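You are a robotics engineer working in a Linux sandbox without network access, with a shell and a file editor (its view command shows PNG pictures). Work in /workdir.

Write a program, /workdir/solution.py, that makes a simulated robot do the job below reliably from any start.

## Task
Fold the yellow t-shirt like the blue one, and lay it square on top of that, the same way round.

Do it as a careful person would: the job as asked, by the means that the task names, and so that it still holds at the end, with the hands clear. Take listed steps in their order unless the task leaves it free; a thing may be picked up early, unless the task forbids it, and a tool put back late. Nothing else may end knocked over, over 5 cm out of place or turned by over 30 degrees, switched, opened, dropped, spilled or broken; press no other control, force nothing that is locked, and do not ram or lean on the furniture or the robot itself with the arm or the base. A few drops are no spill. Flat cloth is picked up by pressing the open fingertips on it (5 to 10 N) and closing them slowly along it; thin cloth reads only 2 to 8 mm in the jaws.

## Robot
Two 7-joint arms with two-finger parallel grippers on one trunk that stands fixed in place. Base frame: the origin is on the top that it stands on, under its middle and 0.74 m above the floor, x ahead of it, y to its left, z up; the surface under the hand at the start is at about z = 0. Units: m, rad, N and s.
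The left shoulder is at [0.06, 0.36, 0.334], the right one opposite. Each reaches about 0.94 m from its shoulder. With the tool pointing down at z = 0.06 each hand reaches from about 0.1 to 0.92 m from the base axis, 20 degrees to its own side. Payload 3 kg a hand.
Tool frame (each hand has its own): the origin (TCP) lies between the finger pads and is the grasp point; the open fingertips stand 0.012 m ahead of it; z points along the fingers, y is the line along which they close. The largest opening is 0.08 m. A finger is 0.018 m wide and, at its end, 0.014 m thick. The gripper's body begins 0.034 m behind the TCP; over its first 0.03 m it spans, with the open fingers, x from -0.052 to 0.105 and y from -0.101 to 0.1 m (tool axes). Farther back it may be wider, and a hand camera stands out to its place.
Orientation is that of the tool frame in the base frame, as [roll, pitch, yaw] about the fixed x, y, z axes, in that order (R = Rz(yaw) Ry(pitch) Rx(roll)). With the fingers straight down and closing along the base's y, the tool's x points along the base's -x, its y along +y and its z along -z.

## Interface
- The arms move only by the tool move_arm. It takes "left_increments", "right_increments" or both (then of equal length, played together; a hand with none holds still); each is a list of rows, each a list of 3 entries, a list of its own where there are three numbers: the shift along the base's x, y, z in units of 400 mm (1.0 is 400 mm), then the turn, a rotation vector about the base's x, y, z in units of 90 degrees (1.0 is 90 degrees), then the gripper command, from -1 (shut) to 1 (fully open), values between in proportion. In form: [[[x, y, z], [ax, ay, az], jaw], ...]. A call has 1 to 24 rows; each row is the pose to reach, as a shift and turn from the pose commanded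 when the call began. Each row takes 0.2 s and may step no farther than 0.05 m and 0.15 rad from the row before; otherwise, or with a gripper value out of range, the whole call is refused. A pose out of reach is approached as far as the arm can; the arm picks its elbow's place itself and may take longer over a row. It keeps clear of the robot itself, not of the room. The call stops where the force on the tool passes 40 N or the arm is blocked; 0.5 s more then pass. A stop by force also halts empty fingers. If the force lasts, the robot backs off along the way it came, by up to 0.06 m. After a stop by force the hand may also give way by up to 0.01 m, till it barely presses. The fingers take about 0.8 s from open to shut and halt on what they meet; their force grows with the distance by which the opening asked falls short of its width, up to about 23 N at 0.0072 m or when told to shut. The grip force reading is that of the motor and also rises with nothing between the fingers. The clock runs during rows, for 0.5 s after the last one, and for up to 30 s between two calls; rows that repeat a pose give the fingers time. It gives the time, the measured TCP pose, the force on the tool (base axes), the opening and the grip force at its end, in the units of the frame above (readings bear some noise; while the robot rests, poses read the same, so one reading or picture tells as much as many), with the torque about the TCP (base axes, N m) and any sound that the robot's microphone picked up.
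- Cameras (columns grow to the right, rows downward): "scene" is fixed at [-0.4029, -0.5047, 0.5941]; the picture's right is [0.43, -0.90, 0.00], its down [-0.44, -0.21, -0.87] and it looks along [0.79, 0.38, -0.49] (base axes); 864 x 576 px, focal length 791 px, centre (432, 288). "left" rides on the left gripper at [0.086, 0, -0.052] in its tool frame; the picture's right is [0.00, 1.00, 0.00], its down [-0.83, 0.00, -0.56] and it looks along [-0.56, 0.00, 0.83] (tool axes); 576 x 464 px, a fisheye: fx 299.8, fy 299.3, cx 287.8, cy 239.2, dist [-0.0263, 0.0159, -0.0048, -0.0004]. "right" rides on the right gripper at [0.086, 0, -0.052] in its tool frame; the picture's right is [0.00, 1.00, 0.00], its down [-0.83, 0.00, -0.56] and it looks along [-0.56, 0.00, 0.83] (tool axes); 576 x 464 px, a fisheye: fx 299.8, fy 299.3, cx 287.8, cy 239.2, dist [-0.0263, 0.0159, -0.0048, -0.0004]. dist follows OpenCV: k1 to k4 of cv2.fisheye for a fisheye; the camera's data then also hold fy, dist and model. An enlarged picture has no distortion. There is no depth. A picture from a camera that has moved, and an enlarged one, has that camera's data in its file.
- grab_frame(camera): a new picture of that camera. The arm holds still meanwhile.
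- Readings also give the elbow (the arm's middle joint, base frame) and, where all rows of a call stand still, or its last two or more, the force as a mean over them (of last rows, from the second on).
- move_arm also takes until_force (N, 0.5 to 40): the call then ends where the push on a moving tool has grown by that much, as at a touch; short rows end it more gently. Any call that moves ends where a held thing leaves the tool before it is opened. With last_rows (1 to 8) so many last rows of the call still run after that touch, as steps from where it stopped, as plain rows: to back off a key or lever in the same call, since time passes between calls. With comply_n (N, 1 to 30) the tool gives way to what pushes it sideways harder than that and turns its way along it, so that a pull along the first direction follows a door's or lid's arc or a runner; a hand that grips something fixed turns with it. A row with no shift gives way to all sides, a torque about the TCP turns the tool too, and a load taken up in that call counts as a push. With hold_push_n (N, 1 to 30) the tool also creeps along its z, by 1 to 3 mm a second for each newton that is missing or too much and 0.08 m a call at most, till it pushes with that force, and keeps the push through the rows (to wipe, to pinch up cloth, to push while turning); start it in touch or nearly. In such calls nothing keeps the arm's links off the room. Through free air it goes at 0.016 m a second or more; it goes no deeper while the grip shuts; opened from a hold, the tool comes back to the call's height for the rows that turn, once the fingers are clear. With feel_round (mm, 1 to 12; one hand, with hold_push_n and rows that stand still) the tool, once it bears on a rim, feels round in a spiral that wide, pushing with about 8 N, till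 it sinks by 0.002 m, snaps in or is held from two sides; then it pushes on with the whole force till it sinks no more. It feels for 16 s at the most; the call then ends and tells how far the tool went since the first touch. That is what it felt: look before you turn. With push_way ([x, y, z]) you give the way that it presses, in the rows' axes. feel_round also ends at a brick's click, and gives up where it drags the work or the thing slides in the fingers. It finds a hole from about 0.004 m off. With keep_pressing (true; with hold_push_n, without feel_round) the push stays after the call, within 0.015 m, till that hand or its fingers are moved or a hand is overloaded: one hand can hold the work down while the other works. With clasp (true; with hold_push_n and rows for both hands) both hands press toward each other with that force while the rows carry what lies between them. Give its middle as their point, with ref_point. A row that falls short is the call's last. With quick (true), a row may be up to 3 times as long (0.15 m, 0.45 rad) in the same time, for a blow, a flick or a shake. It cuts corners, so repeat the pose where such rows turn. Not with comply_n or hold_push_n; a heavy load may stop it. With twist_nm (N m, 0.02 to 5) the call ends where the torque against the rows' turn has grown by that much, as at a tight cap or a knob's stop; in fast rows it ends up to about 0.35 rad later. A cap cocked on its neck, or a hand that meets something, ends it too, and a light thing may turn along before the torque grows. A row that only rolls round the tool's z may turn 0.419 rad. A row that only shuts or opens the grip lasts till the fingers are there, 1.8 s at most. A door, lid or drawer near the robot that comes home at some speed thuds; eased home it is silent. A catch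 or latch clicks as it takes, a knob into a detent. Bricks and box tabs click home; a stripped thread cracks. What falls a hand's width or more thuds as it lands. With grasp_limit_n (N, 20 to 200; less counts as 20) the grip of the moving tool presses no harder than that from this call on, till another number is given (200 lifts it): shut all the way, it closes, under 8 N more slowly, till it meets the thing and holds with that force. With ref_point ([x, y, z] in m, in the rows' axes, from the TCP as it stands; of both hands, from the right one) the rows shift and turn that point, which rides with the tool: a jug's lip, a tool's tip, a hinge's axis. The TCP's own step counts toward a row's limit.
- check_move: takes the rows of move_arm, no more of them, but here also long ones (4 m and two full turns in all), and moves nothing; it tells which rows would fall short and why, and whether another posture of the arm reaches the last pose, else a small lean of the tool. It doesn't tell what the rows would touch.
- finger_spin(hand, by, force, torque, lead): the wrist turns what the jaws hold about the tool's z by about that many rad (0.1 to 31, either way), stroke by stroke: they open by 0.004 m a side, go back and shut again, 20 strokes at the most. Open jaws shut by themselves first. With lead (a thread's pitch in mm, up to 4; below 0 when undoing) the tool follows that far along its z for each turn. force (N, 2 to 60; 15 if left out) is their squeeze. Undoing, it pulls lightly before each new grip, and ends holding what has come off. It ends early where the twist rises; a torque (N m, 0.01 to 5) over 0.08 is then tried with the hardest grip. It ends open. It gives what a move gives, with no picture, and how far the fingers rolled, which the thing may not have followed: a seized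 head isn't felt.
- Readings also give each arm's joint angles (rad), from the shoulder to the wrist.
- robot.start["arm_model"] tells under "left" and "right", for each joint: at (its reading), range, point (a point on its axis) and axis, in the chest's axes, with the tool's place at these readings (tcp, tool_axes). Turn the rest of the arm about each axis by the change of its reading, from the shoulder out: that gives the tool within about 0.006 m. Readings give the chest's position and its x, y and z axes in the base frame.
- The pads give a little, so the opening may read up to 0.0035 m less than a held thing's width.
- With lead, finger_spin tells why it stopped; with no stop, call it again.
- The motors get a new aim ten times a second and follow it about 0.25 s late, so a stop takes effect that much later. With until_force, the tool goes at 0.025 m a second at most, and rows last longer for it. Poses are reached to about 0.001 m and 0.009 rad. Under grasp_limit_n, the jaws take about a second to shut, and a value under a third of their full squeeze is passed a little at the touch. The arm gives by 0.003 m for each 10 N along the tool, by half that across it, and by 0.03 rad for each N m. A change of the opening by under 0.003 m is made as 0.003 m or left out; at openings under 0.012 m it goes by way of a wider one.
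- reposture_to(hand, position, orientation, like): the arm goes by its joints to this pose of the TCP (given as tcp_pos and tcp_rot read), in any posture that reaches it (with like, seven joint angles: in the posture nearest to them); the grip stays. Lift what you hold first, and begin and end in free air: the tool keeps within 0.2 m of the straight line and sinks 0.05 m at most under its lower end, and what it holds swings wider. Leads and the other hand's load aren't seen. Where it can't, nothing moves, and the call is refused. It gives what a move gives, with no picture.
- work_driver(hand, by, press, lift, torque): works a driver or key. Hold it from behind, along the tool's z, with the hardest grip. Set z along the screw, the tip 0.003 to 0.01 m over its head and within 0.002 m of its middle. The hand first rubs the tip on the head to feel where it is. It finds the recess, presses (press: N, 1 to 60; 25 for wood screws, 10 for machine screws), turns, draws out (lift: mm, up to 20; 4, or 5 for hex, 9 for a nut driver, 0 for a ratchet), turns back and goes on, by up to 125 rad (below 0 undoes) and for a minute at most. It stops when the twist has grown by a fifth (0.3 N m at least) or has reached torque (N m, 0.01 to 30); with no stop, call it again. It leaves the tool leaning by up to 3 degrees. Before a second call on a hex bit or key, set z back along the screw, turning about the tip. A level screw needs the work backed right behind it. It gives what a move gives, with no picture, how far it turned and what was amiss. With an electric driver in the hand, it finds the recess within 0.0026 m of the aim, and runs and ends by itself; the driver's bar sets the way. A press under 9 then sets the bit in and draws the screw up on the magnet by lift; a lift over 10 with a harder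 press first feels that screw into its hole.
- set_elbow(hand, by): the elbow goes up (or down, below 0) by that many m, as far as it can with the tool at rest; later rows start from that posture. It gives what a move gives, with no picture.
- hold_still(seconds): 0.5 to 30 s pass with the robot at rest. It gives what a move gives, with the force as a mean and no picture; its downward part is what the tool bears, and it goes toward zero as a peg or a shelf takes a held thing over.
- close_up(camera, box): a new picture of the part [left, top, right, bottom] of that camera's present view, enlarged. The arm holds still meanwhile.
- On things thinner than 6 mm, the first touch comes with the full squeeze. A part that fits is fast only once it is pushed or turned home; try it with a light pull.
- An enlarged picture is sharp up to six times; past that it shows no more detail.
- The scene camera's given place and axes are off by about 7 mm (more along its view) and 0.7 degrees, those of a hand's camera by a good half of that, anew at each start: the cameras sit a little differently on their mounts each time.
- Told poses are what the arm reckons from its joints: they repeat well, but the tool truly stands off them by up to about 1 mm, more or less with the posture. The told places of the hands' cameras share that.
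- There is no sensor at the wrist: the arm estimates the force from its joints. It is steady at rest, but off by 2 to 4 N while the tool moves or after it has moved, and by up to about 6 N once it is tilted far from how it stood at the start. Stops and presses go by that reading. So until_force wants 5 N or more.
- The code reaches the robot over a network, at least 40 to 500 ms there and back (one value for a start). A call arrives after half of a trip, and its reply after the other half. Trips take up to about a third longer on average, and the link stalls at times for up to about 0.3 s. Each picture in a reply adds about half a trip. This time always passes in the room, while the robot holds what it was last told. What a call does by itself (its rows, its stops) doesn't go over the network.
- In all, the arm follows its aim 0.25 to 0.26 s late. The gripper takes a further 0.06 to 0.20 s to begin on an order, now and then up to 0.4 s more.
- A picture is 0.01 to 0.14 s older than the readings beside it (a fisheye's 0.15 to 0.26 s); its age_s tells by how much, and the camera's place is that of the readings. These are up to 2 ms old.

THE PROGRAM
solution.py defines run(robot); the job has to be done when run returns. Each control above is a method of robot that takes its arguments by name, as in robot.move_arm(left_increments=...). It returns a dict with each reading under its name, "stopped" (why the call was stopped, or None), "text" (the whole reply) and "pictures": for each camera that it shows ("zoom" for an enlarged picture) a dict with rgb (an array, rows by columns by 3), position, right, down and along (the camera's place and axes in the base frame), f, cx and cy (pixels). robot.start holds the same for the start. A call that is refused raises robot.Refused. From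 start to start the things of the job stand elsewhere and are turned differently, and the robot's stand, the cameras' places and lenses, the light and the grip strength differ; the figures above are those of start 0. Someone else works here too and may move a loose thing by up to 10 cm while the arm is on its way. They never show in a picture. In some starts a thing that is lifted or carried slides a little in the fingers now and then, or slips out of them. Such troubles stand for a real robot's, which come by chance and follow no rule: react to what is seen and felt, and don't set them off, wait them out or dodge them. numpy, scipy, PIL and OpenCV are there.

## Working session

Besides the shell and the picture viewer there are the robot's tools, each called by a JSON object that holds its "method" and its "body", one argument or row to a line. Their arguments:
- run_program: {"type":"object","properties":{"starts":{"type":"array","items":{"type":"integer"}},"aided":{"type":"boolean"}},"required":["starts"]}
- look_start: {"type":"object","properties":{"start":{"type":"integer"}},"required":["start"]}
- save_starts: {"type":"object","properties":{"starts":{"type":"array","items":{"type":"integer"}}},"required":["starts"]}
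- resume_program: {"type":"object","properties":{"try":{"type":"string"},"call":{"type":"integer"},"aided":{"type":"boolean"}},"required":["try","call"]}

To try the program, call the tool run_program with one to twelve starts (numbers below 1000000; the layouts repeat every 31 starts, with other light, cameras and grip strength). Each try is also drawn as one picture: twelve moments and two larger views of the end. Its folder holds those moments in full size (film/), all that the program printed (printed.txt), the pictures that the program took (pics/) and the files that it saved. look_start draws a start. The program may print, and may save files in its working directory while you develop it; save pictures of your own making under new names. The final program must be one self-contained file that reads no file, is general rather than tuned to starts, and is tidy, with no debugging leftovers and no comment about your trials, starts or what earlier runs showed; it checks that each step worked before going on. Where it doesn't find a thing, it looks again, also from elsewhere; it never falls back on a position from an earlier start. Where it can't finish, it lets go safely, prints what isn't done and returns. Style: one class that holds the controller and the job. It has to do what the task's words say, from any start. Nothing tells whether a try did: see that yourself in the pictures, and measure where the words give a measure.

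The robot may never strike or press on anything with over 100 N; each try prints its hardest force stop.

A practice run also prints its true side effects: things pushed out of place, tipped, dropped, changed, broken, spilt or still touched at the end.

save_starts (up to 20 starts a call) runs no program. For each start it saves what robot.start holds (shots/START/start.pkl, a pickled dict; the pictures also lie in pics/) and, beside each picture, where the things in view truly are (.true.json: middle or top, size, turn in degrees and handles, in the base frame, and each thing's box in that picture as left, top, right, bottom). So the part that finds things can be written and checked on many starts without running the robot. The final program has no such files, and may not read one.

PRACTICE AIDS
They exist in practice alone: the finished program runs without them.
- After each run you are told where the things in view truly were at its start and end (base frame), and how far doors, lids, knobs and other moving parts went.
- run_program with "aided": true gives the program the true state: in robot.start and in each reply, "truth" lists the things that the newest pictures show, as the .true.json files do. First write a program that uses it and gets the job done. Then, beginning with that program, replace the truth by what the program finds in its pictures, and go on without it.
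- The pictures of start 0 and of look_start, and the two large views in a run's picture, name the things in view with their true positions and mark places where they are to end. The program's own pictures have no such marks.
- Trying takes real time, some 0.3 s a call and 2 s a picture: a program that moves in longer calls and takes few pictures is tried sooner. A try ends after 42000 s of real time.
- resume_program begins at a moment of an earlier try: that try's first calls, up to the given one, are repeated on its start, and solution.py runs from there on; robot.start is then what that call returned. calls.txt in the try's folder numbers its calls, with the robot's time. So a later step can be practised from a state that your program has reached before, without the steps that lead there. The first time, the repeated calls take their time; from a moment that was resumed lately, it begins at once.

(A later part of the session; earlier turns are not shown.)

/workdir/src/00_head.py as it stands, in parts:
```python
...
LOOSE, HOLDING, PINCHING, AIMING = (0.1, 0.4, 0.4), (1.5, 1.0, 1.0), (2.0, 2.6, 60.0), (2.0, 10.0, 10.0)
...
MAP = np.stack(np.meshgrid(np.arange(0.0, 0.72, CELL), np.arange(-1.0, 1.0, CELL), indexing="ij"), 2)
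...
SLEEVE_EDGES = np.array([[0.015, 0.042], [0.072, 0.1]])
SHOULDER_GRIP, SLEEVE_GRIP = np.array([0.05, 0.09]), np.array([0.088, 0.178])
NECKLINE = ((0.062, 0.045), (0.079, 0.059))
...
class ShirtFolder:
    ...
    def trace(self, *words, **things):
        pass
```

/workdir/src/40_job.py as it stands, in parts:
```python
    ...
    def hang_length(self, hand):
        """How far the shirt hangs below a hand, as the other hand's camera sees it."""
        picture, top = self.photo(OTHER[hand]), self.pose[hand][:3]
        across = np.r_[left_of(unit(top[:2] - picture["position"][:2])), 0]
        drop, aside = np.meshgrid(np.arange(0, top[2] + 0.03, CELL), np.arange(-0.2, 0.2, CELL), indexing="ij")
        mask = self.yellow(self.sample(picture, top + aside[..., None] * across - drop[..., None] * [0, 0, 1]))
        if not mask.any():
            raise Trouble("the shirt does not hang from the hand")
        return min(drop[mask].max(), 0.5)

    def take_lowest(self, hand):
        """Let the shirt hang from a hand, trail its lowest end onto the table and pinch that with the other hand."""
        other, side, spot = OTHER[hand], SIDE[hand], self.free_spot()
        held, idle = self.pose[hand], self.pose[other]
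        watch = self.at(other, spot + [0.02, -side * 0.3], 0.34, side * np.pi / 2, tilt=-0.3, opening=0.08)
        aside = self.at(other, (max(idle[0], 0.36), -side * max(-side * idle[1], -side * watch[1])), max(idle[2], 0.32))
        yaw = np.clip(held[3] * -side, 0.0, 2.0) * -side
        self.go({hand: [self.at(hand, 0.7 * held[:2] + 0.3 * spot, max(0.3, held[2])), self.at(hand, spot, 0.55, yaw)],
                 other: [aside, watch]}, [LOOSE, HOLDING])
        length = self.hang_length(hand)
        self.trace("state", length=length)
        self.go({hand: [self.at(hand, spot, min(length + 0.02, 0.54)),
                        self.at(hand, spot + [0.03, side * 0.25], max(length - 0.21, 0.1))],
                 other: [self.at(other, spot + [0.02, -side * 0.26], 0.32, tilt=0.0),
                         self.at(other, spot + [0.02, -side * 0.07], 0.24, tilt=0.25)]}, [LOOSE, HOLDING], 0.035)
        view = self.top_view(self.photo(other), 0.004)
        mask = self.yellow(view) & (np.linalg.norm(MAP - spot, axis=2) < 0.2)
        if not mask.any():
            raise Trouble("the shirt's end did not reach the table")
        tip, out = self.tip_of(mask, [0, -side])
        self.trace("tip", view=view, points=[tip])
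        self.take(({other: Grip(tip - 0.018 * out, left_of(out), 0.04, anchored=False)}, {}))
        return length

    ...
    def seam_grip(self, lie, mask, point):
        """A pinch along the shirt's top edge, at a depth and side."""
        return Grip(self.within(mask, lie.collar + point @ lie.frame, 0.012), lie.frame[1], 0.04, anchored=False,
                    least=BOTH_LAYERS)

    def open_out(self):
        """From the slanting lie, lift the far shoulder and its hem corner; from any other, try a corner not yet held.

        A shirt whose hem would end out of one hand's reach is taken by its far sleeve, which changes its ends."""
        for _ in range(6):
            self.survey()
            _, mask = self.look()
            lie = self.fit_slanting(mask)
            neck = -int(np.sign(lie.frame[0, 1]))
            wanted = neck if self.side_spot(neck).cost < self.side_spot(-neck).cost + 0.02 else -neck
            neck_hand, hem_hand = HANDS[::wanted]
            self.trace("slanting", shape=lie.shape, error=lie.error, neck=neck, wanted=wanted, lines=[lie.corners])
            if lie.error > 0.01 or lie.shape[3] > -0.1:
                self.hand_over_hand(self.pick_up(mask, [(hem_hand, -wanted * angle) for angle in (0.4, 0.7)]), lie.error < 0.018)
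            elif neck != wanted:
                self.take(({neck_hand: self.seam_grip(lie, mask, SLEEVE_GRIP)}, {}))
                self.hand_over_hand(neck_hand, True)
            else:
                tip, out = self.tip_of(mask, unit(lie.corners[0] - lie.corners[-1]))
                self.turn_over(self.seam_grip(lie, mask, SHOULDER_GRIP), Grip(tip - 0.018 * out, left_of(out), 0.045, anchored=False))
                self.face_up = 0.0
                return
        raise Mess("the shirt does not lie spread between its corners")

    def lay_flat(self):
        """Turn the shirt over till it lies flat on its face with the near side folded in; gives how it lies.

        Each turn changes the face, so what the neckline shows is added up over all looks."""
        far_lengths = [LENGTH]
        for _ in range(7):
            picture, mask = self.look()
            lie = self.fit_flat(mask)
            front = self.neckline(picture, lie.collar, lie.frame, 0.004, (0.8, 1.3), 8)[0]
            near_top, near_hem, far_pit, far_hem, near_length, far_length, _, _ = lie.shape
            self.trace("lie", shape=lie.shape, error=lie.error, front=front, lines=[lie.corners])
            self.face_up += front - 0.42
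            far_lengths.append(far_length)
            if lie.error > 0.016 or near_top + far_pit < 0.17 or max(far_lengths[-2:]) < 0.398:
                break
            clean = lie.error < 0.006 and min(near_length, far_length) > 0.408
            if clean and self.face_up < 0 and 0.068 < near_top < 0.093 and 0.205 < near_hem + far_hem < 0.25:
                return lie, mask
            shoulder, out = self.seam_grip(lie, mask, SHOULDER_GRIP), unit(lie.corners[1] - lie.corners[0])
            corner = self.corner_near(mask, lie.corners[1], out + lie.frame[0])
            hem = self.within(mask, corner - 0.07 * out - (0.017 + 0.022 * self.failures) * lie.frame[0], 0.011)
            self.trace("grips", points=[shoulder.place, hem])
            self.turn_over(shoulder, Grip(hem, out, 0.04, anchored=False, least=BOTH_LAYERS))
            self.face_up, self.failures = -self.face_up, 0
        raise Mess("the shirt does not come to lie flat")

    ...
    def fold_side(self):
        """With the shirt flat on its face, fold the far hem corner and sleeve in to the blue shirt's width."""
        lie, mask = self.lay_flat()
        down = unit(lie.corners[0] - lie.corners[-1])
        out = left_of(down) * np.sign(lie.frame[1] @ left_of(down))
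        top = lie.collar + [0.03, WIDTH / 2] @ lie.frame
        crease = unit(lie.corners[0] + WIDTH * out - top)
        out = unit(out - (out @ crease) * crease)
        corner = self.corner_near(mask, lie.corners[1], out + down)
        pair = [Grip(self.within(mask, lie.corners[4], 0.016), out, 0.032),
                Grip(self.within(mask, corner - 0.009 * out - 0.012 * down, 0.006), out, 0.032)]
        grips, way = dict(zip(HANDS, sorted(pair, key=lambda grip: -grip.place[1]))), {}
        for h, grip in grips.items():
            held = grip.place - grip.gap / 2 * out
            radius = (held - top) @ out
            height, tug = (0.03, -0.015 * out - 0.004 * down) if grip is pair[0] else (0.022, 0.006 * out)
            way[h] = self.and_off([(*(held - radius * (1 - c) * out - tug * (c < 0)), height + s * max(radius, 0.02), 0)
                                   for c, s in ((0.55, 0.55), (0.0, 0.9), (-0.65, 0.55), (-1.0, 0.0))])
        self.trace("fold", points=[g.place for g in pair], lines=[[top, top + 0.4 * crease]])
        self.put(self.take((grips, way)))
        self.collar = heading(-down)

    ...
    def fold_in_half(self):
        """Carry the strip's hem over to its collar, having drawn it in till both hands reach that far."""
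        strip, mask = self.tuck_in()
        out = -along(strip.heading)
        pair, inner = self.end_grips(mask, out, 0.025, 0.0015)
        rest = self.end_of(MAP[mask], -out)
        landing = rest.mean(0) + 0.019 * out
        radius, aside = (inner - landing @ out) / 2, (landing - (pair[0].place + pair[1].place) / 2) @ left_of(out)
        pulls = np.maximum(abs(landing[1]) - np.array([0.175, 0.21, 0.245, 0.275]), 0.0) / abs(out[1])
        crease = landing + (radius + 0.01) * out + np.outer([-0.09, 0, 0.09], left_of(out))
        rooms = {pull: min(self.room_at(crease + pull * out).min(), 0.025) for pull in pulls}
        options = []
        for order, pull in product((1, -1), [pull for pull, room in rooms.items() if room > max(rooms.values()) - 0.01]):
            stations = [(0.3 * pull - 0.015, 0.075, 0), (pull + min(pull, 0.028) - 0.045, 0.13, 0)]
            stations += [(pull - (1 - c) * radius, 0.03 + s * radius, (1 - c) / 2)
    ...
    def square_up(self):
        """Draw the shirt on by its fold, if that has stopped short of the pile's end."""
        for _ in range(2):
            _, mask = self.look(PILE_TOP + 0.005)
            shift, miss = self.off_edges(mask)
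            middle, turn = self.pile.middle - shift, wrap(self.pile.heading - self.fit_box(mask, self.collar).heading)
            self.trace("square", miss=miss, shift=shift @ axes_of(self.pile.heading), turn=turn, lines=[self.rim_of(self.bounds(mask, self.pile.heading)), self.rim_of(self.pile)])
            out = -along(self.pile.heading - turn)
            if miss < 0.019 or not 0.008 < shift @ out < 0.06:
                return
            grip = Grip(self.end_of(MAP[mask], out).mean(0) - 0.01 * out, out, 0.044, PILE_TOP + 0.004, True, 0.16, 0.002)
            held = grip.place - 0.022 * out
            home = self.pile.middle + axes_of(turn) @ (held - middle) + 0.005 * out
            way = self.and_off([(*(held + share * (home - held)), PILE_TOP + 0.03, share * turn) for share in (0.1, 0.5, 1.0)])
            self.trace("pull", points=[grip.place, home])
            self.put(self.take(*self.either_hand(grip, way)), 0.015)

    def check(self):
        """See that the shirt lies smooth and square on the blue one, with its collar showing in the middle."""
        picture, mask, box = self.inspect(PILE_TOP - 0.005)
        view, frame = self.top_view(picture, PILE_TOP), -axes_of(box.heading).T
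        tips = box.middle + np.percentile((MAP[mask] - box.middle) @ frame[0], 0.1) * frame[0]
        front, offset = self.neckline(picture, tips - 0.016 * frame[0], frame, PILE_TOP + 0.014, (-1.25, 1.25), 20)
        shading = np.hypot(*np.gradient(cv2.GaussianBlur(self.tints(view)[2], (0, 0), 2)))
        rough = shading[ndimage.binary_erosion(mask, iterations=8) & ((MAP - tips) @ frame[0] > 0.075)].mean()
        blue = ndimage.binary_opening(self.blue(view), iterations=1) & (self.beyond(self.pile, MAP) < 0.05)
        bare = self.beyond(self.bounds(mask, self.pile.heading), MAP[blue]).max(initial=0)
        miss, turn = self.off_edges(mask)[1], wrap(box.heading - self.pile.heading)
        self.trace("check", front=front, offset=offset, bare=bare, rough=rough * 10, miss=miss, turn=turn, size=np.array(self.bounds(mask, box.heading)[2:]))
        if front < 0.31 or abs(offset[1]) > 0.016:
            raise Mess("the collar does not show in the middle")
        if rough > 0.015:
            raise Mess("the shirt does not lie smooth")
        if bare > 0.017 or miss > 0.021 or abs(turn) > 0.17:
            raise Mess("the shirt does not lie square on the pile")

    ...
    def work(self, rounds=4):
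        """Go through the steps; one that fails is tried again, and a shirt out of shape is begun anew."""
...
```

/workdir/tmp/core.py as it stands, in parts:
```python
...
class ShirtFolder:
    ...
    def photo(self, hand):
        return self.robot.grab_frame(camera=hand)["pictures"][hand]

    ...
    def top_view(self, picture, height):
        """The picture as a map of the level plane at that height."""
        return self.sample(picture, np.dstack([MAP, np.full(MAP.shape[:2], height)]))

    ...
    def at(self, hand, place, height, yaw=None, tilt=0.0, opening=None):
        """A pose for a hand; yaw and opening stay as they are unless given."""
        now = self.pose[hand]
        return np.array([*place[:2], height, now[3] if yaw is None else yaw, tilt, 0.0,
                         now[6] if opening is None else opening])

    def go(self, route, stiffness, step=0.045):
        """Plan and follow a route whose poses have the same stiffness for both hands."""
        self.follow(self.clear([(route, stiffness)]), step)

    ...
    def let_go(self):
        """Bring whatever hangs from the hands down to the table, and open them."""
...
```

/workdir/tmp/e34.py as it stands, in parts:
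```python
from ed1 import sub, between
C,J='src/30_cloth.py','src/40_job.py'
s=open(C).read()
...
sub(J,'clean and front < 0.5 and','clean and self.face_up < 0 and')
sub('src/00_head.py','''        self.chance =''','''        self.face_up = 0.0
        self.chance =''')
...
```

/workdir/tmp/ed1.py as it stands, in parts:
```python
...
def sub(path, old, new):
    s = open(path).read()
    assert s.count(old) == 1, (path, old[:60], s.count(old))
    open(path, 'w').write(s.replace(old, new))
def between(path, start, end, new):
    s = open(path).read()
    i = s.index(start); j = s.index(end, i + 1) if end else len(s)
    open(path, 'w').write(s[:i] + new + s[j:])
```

View /workdir/tmp/a.png

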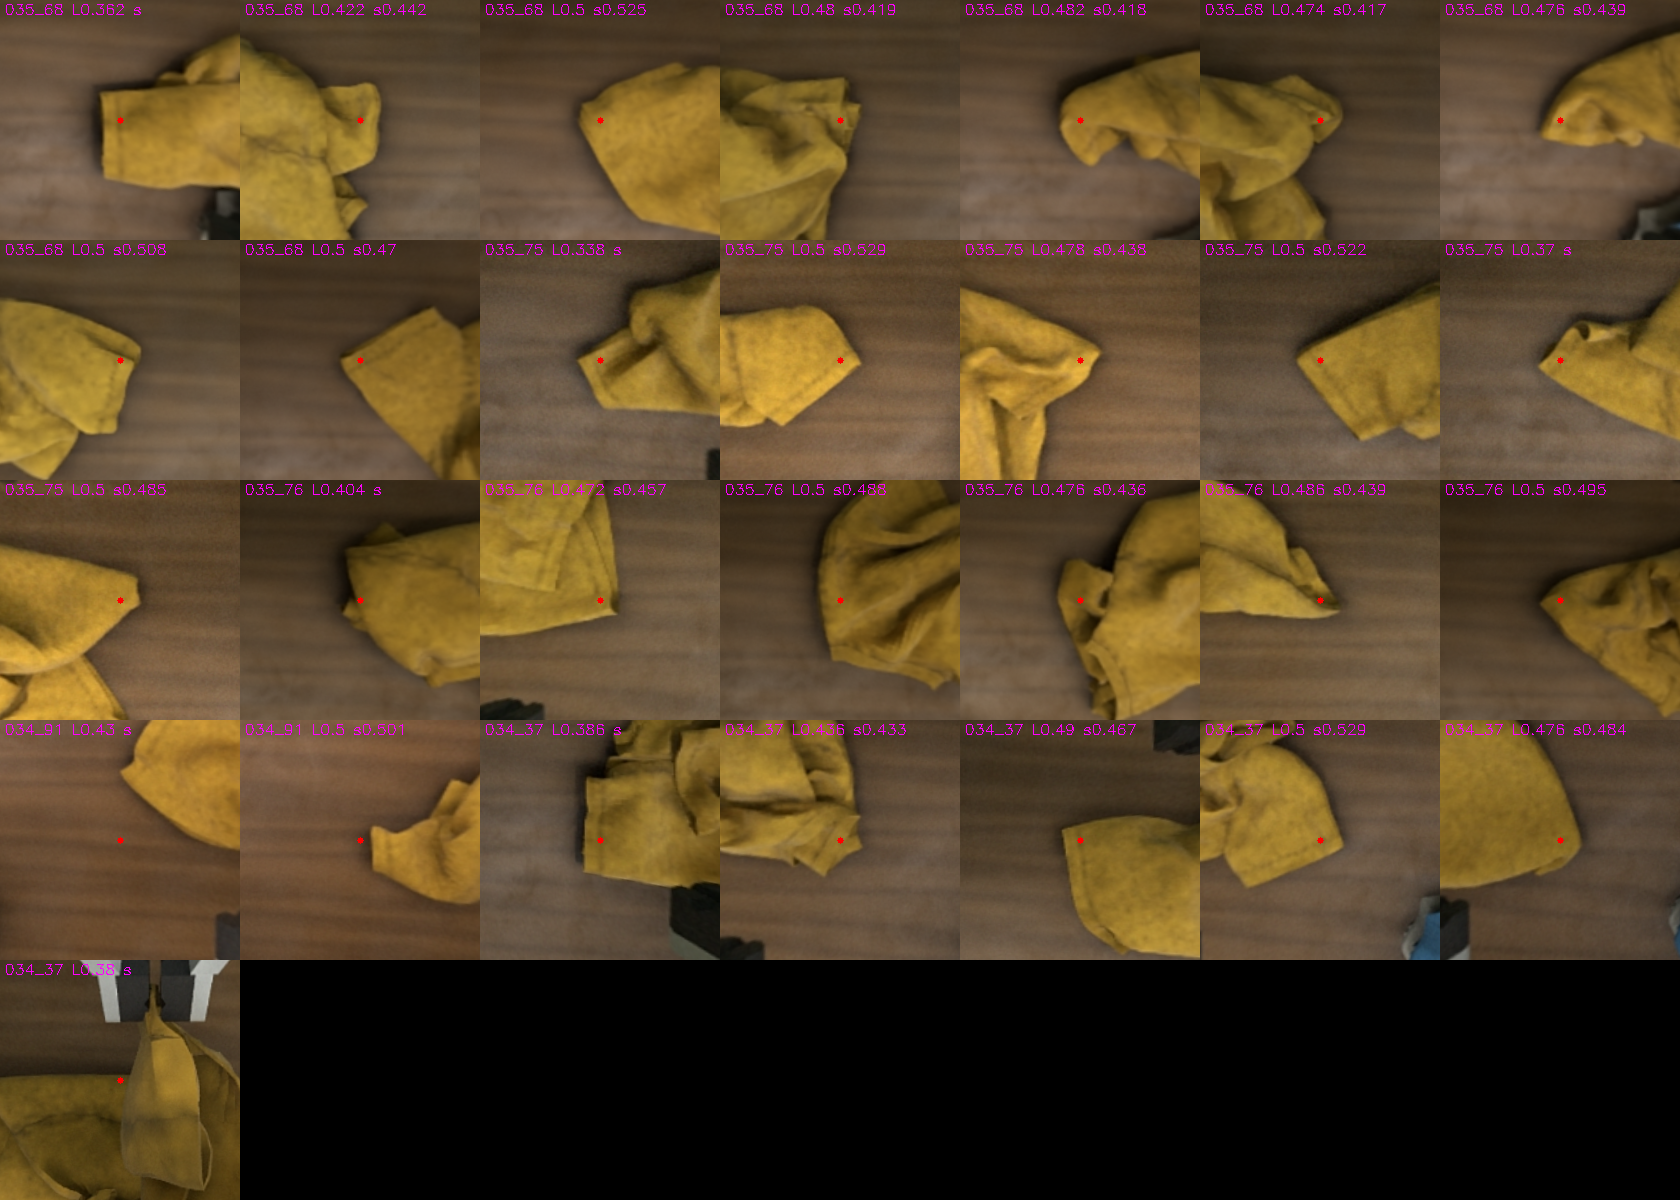

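```bash
cd /workdir && cat > tmp/e.py <<'EOF'
from ed1 import *
P='src/00_head.py'
sub(P,'SHOULDER_GRIP, SLEEVE_GRIP = np.array([0.05, 0.09]), np.array([0.088, 0.178])','CREASE_GRIP, SHOULDER_GRIP, SLEEVE_GRIP = np.array([[0.05, 0.094], [0.061, 0.125], [0.088, 0.178]])')
P='src/40_job.py'
sub(P,'0.068 < near_top < 0.093','0.07 < near_top < 0.094')
sub(P,'shoulder, out = self.seam_grip(lie, mask, SHOULDER_GRIP)','shoulder, out = self.seam_grip(lie, mask, CREASE_GRIP)')
sub(P,'(0.03, -0.015 * out - 0.004 * down)','(0.03, 0.005 * out - 0.004 * down)')
sub(P,'rest.mean(0) + 0.019 * out','rest.mean(0) + 0.011 * out')
sub(P,'min(drop[mask].max(), 0.5)','min(drop[mask].max(), 0.52)')
between(P,'''        self.go({hand: [self.at(hand, spot, min(length + 0.02, 0.54)),''','''        view = self.top_view(self.photo(other), 0.004)''','''        trailing = ((0.0, -0.07, length + 0.03), (0.02, 0.22, length - 0.075), (0.03, 0.31, length - 0.21))
        following = ((-0.34, 0.33, -0.1), (-0.1, 0.27, 0.2), (-0.02, 0.24, 0.25))
        self.go({hand: [self.at(hand, spot + [x, side * y], max(z, 0.1)) for x, y, z in trailing],
                 other: [self.at(other, spot + [0.02, side * y], z, tilt=tilt) for y, z, tilt in following]},
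                [LOOSE, LOOSE, HOLDING], 0.035)
''')
sub(P,'''"""Let the shirt hang from a hand, trail its lowest end onto the table and pinch that with the other hand."""''','''"""Let the shirt hang from a hand, sweep its lowest end onto the table and pinch that with the other hand."""''')
sub(P,'np.linalg.norm(MAP - spot, axis=2) < 0.2)','np.linalg.norm(MAP - spot, axis=2) < 0.23)')
sub(P,'elif neck != wanted:','elif neck != wanted or lie.shape[0] < 0.39:')
sub(P,'''A shirt whose hem would end out of one hand's reach is taken by its far sleeve, which changes its ends."""''','''A shirt whose hem corner is bunched, or would end out of one hand's reach, is taken up by its far sleeve."""''')
sub(P,'miss > 0.021','miss > 0.023')
sub(P,'if miss < 0.019 or','if miss < 0.02 or')
EOF
PYTHONPATH=tmp python tmp/e.py && cat > dev/e12.py <<'EOF'


class Enough(Exception):
    pass


class Timed(Dev):
    def take_lowest(self, hand):
        if self.state['time'] > 270:
            raise Enough
        return super().take_lowest(hand)

    def turn_over(self, *a):
        if self.state['time'] > 370:
            raise Enough
        return super().turn_over(*a)

    def shake_out(self):
        if self.state['time'] > 200:
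            raise Enough
        super().shake_out()


def run(robot):
    x = Timed(robot)
    try:
        x.work(4)
    except Enough:
        x.trace('enough')
        x.let_go()
EOF
dev/build.sh dev/e12.py && cat dev/dryearly.py && time dev/dryall.sh dryearly 0 1 3 6 8 13 17 19 25 28 29
```

```text
"""kinematic dry run of the early stages with synthetic masks"""
import sys, os, time; sys.path[:0]=['/workdir/dev','/workdir']
import numpy as np, cv2
import solution as so; from mock import Mock
from solution import *
def poly(c):
    m=np.zeros(MAP.shape[:2],np.uint8); cv2.fillPoly(m,[np.round(((np.array(c)-MAP[0,0])/CELL)[:,::-1]).astype(np.int32)],1); return m>0
class S(Dev):
    mask=None
    def shot(s,*a,**k): pass
    def look(s,height=0):
        if s.mask is None:
            s.park(); pictures={h:s.photo(h) for h in HANDS}
            m=s.yellow(np.where(MAP[..., 1:] > 0, *(s.top_view(pictures[h], 0.01) for h in HANDS)))
        else: m=s.mask
        s.park(MAP[m].mean(0)); s.shirt_at=MAP[m].mean(0); s.view=None; return None,m
    def hang_length(s,hand):
        s.nh=getattr(s,'nh',0)+1; s.fake=poly(s.free_spot()+np.array([[-.03,-.05*SIDE[hand]],[.03,0],[.05,.2*SIDE[hand]],[-.05,.2*SIDE[hand]]]))
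        return [.33,.45,.47][min(s.nh-1,2)]
    def yellow(s,im):
        f=getattr(s,'fake',None); s.fake=None
        return f if f is not None else super().yellow(im)
    def stretch(s,limit):
        try: super().stretch(limit)
        except Trouble: pass
        return s.span
    def plan(s,*a,**k):
        s.cost,r=super().plan(*a,**k); return s.cost,r
    def clear(s,options,*a,**k):
        s.seen=[]
        try: r=super().clear(options,*a,**k)
        except NoWay: s.noway+=1; raise
        c,w=min(q for q in s.seen if q[1]<.02); s.worst=max(s.worst,w); s.top=max(getattr(s,'top',0),c); return r
    def trace(s,*w,**k):
        if w[0]=='plan': s.seen.append((k['cost'],k['worst']))
        k.pop('view',None); super().trace(*w,**k)
    def lay(s,spot,span,depth):
        s.spot=spot; super().lay(spot,span,depth)
for n in map(int,sys.argv[1:]):
    d=f'/workdir/tmp/dry_start{n}'; os.makedirs(d,exist_ok=True); os.chdir(d)
    if os.path.exists('log.txt'): os.remove('log.txt')
    x=S(Mock(n)); x.view=None; line=f'{n:2d}'
    def step(name,f):
        global line
        x.noway=x.worst=x.top=0; t=time.time()
        try: f(); ok=''
        except Trouble as e: ok=' FAIL '+str(e)
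        line+=f" | {name} cost {x.top:.1f} worst {x.worst*1e3:.0f} noway {x.noway} {time.time()-t:.0f}s{ok}"
        x.opening={h:.04 for h in HANDS}; x.read(x.robot.reply())
        return not ok
    x.span=.48
    if step('shake',x.shake_out):
      mid,ang,_=x.spot
      for side in (1,-1):
        c=np.array([(LENGTH,ARMPIT[1]), *x.far_sleeve(ARMPIT[1],0,1), SHOULDER_SEAM*[1,-1], (.12,-.21)])
        fr=axes_of(ang-side*(np.pi/2+.85)).T*[[1],[side]]
        c=c@fr; c+=mid-(c[0]+c[-1])/2
        x.mask=poly(c)&(MAP[...,0]<x.table[0]+.015); x.span=.37; x.shirt_at=mid
        calls=[]
        def hoh(hand,from_corner): calls.append(1); raise Trouble('(flip)')
        x.hand_over_hand=hoh
        x.survey=lambda: x.park()
        x.fit_slanting=lambda m,f=S.fit_slanting: f(x,m)._replace(error=0.005)
        step(f'open{side}',x.open_out)
    print(line,flush=True)
 0 | shake cost 0.8 worst 2 noway 0 4s | open1 cost 3.4 worst 4 noway 0 7s | open-1 cost 2.0 worst 2 noway 0 5s
 1 | shake cost 0.1 worst 0 noway 0 2s | open1 cost 0.1 worst 0 noway 0 2s FAIL (flip) | open-1 cost 0.5 worst 1 noway 0 5s
 3 | shake cost 0.5 worst 3 noway 0 2s | open1 cost 0.1 worst 0 noway 0 2s FAIL (flip) | open-1 cost 0.5 worst 1 noway 0 4s
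 6 | shake cost 4.2 worst 8 noway 0 2s | open1 cost 1.6 worst 2 noway 0 5s | open-1 cost 0.2 worst 1 noway 0 2s FAIL (flip)
 8 | shake cost 0.1 worst 0 noway 0 2s | open1 cost 0.1 worst 0 noway 0 2s FAIL (flip) | open-1 cost 0.5 worst 1 noway 0 5s
13 | shake cost 0.9 worst 2 noway 0 2s | open1 cost 1.0 worst 1 noway 0 5s | open-1 cost 0.1 worst 1 noway 0 2s FAIL (flip)
17 | shake cost 0.1 worst 0 noway 0 2s | open1 cost 0.1 worst 0 noway 0 2s FAIL (flip) | open-1 cost 0.5 worst 1 noway 0 4s
19 | shake cost 3.3 worst 7 noway 0 2s | open1 cost 1.7 worst 2 noway 0 4s | open-1 cost 0.1 worst 1 noway 0 2s FAIL (flip)
25 | shake cost 0.1 worst 1 noway 0 2s | open1 cost 0.1 worst 1 noway 0 2s FAIL (flip) | open-1 cost 0.5 worst 1 noway 0 4s
28 | shake cost 2.8 worst 5 noway 0 3s | open1 cost 3.6 worst 3 noway 0 6s | open-1 cost 2.4 worst 4 noway 0 4s
29 | shake cost 3.9 worst 2 noway 0 2s | open1 cost 2.2 worst 4 noway 0 4s FAIL (flip) | open-1 cost 0.5 worst 1 noway 0 4s
real	0m57.651s
user	1m46.419s
sys	0m1.608s
```

```bash
cd /workdir; ls; cat dev/build.sh; cat dev/e12.py; cat dev/devbase.py; wc -l src/*.py solution.py; ls runs | tail -20
```

```text
__pycache__
dev
pics
runs
shots
solution.py
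src
start0
surv
tmp
#!/bin/sh
# build.sh [experiment.py]: core for offline tests, and solution.py
cd /workdir; cat src/[0-9]*.py > tmp/core.py
[ -n "$1" ] && cat tmp/core.py dev/devbase.py "$1" > solution.py && python -m py_compile solution.py
true


class Enough(Exception):
    pass


class Timed(Dev):
    def take_lowest(self, hand):
        if self.state['time'] > 270:
            raise Enough
        return super().take_lowest(hand)

    def turn_over(self, *a):
        if self.state['time'] > 370:
            raise Enough
        return super().turn_over(*a)

    def shake_out(self):
        if self.state['time'] > 200:
            raise Enough
        super().shake_out()


def run(robot):
    x = Timed(robot)
    try:
        x.work(4)
    except Enough:
        x.trace('enough')
        x.let_go()


import os, time, pickle


class Dev(ShirtFolder):
    def __init__(self, robot):
        self.t0 = time.time()
        self.S = int(os.getcwd().split('start')[-1].split('_')[0]) if 'start' in os.getcwd() else 0
        self.tee = None
        self.nshot = 0
        super().__init__(robot)
        for h in HANDS:
            if robot.start[h + '_width'] < 0.02:
                self.opening[h] = 0.0
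        self.read(robot.start)

    def trace(self, *words, **things):
        np.set_printoptions(precision=3, suppress=True, linewidth=250)
        s = self.state
        view, pts, lines = things.pop('view', None), things.pop('points', ()), things.pop('lines', ())
        if view is not None:
            self.view = view
        if 'image' in things:
            self.nshot += 1
            cv2.imwrite(f'v{self.nshot:02d}_side.png', things.pop('image')[..., ::-1])
        if words[0] == 'look':
            self.photo(things.pop('hand'))
            return
        if words[0] == 'film':
            for c in HANDS + ('scene',):
                self.photo(c)
            words = ('state', 'film')
        if words[0] == 'check':
            for side in (1, -1):
                try:
                    self.photo(self.park(self.pile.middle + axes_of(self.pile.heading) @ [0, side * 0.3], 0.3))
                except Trouble:
                    pass
        if words[0] == 'view':
            self.shot_y = self.shirt_at[1]
            return
        if words[0] in ('tip', 'hem'):
            self.shot_y = pts[0][1]
        if words[0] in ('stages', 'folding'):
            self.late = True
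        if words[0] in ('spot', 'pile', 'floor', 'fits') and not getattr(self, 'verbose', False):
            return
        if view is not None or len(pts) or len(lines):
            self.shot(words[0], self.view, pts, lines)
        if words and words[0] in ('pinched', 'state', 'hanging'):
            words += tuple(f"{h[0]}:{self.pose[h][:6]} F{s[h+'_ft_force']} w={s[h+'_width']} q={np.round(s[h+'_joint angles'],1).tolist()}" for h in HANDS)
        with open('log.txt', 'a') as f:
            print(f"{s['time']:6.1f} {time.time()-self.t0:5.0f}", *words, *(f"{k}={np.round(v,3) if isinstance(v,(float,np.floating,np.ndarray)) else v}" for k, v in things.items()), file=f)

    def photo(self, hand):
        r = self.robot.grab_frame(camera=hand)
        self.state = dict(self.state, time=r.get('time', self.state['time']))
        for t in r.get('truth', []):
            if 'yellow' in t['name']:
                self.tee = t
                if t.get('own_corners') == getattr(self, 'last_corners', None):
                    continue
                self.last_corners = t.get('own_corners')
                c = np.array(t['own_corners']); a, b = c[1] - c[0], np.array(t['neck']) - c[0]
                self.trace(f'<{hand}>', 'cross', round(a[0] * b[1] - a[1] * b[0], 3), t.get('own_corners'), 'neck', t.get('neck'), 'open', t.get('lies_open'), 'top', t['top_z'], 'rect', np.array(t['corners'])[:, :2].tolist() if t['top_z'] > 0.06 and 'corners' in t else '', {k: v for k, v in t.items() if k not in ('name', 'centre', 'corners', 'top_z', 'own_corners', 'lies_open', 'neck', 'box')} or '')
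            elif 'folded' in t['name'] and getattr(self, 'late', False):
                self.trace('   ', t['name'], t['centre'], {k: v for k, v in t.items() if 'deg' in k or 'turn' in k or 'yaw' in k})
        return r['pictures'][hand]

    def send(self, rows, **options):
        r = super().send(rows, **options)
        if r['stopped']:
            self.trace('STOP', r['stopped'][:140])
        return r

    def ease(self, route, stiffness, rounds, scatter=False):
        r = super().ease(route, stiffness, rounds, scatter)
        self.eases = getattr(self, 'eases', 0) + (rounds > 3)
        if r[2] > 0.008 and rounds > 3 and not scatter:
            ch = {h: np.vstack([self.pose[h], p]) for h, p in r[0].items()}
            n = len(next(iter(ch.values()))) - 1
            f = self.faults({h: self.spread(c, np.full(n, 8))[None] for h, c in ch.items()})[0].reshape(n, 8, -1).max(1)
            names = [h[0] + '.' + k for h in HANDS if h in ch for k in 'joint lag wall mast foot table self'.split()] + ['arms']
            self.trace('  faults', [(int(i), names[j], round(float(f[i, j]), 3)) for i, j in zip(*np.nonzero(f > 0.006))], {h: np.round(p[[0, -1], :6], 2).tolist() for h, p in r[0].items()})
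        return r

    def shot(self, tag, view, pts=(), lines=()):
        im = np.ascontiguousarray(view[::-1, ::-1])
        px = lambda p: (int(round((MAP[0, -1, 1] - p[1]) / CELL)), int(round((MAP[-1, 0, 0] - p[0]) / CELL)))
        for x in np.arange(0.1, 0.71, 0.1):
            for y in np.arange(-0.9, 0.91, 0.1):
                cv2.circle(im, px((x, y)), 1 if abs(y) > .01 else 2, (255, 255, 255), -1)
        for i, p in enumerate(pts):
            cv2.circle(im, px(p), 3, [(255, 0, 0), (0, 255, 0), (0, 0, 255), (255, 0, 255), (0, 255, 255)][i % 5], -1)
        for l in lines:
            cv2.polylines(im, [np.array([px(p) for p in l])], True, (0, 255, 255), 1)
        c = px((0, getattr(self, 'shot_y', -0.35)))[0]
        self.nshot += 1
        cv2.imwrite(f'v{self.nshot:02d}_{tag}.png', im[40:-10, max(c - 210, 0):c + 210, ::-1])
   129 src/00_head.py
   203 src/10_arm.py
   111 src/20_sight.py
   138 src/25_shirt.py
   276 src/30_cloth.py
   482 src/40_job.py
  1469 solution.py
  2808 total
032_start50
032_start59
033_start33
033_start40
033_start47
033_start55
033_start56
033_start60
034_start37
034_start44
034_start73
034_start86
034_start90
034_start91
035_start104
035_start64
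035_start68
035_start74
035_start75
035_start76
```

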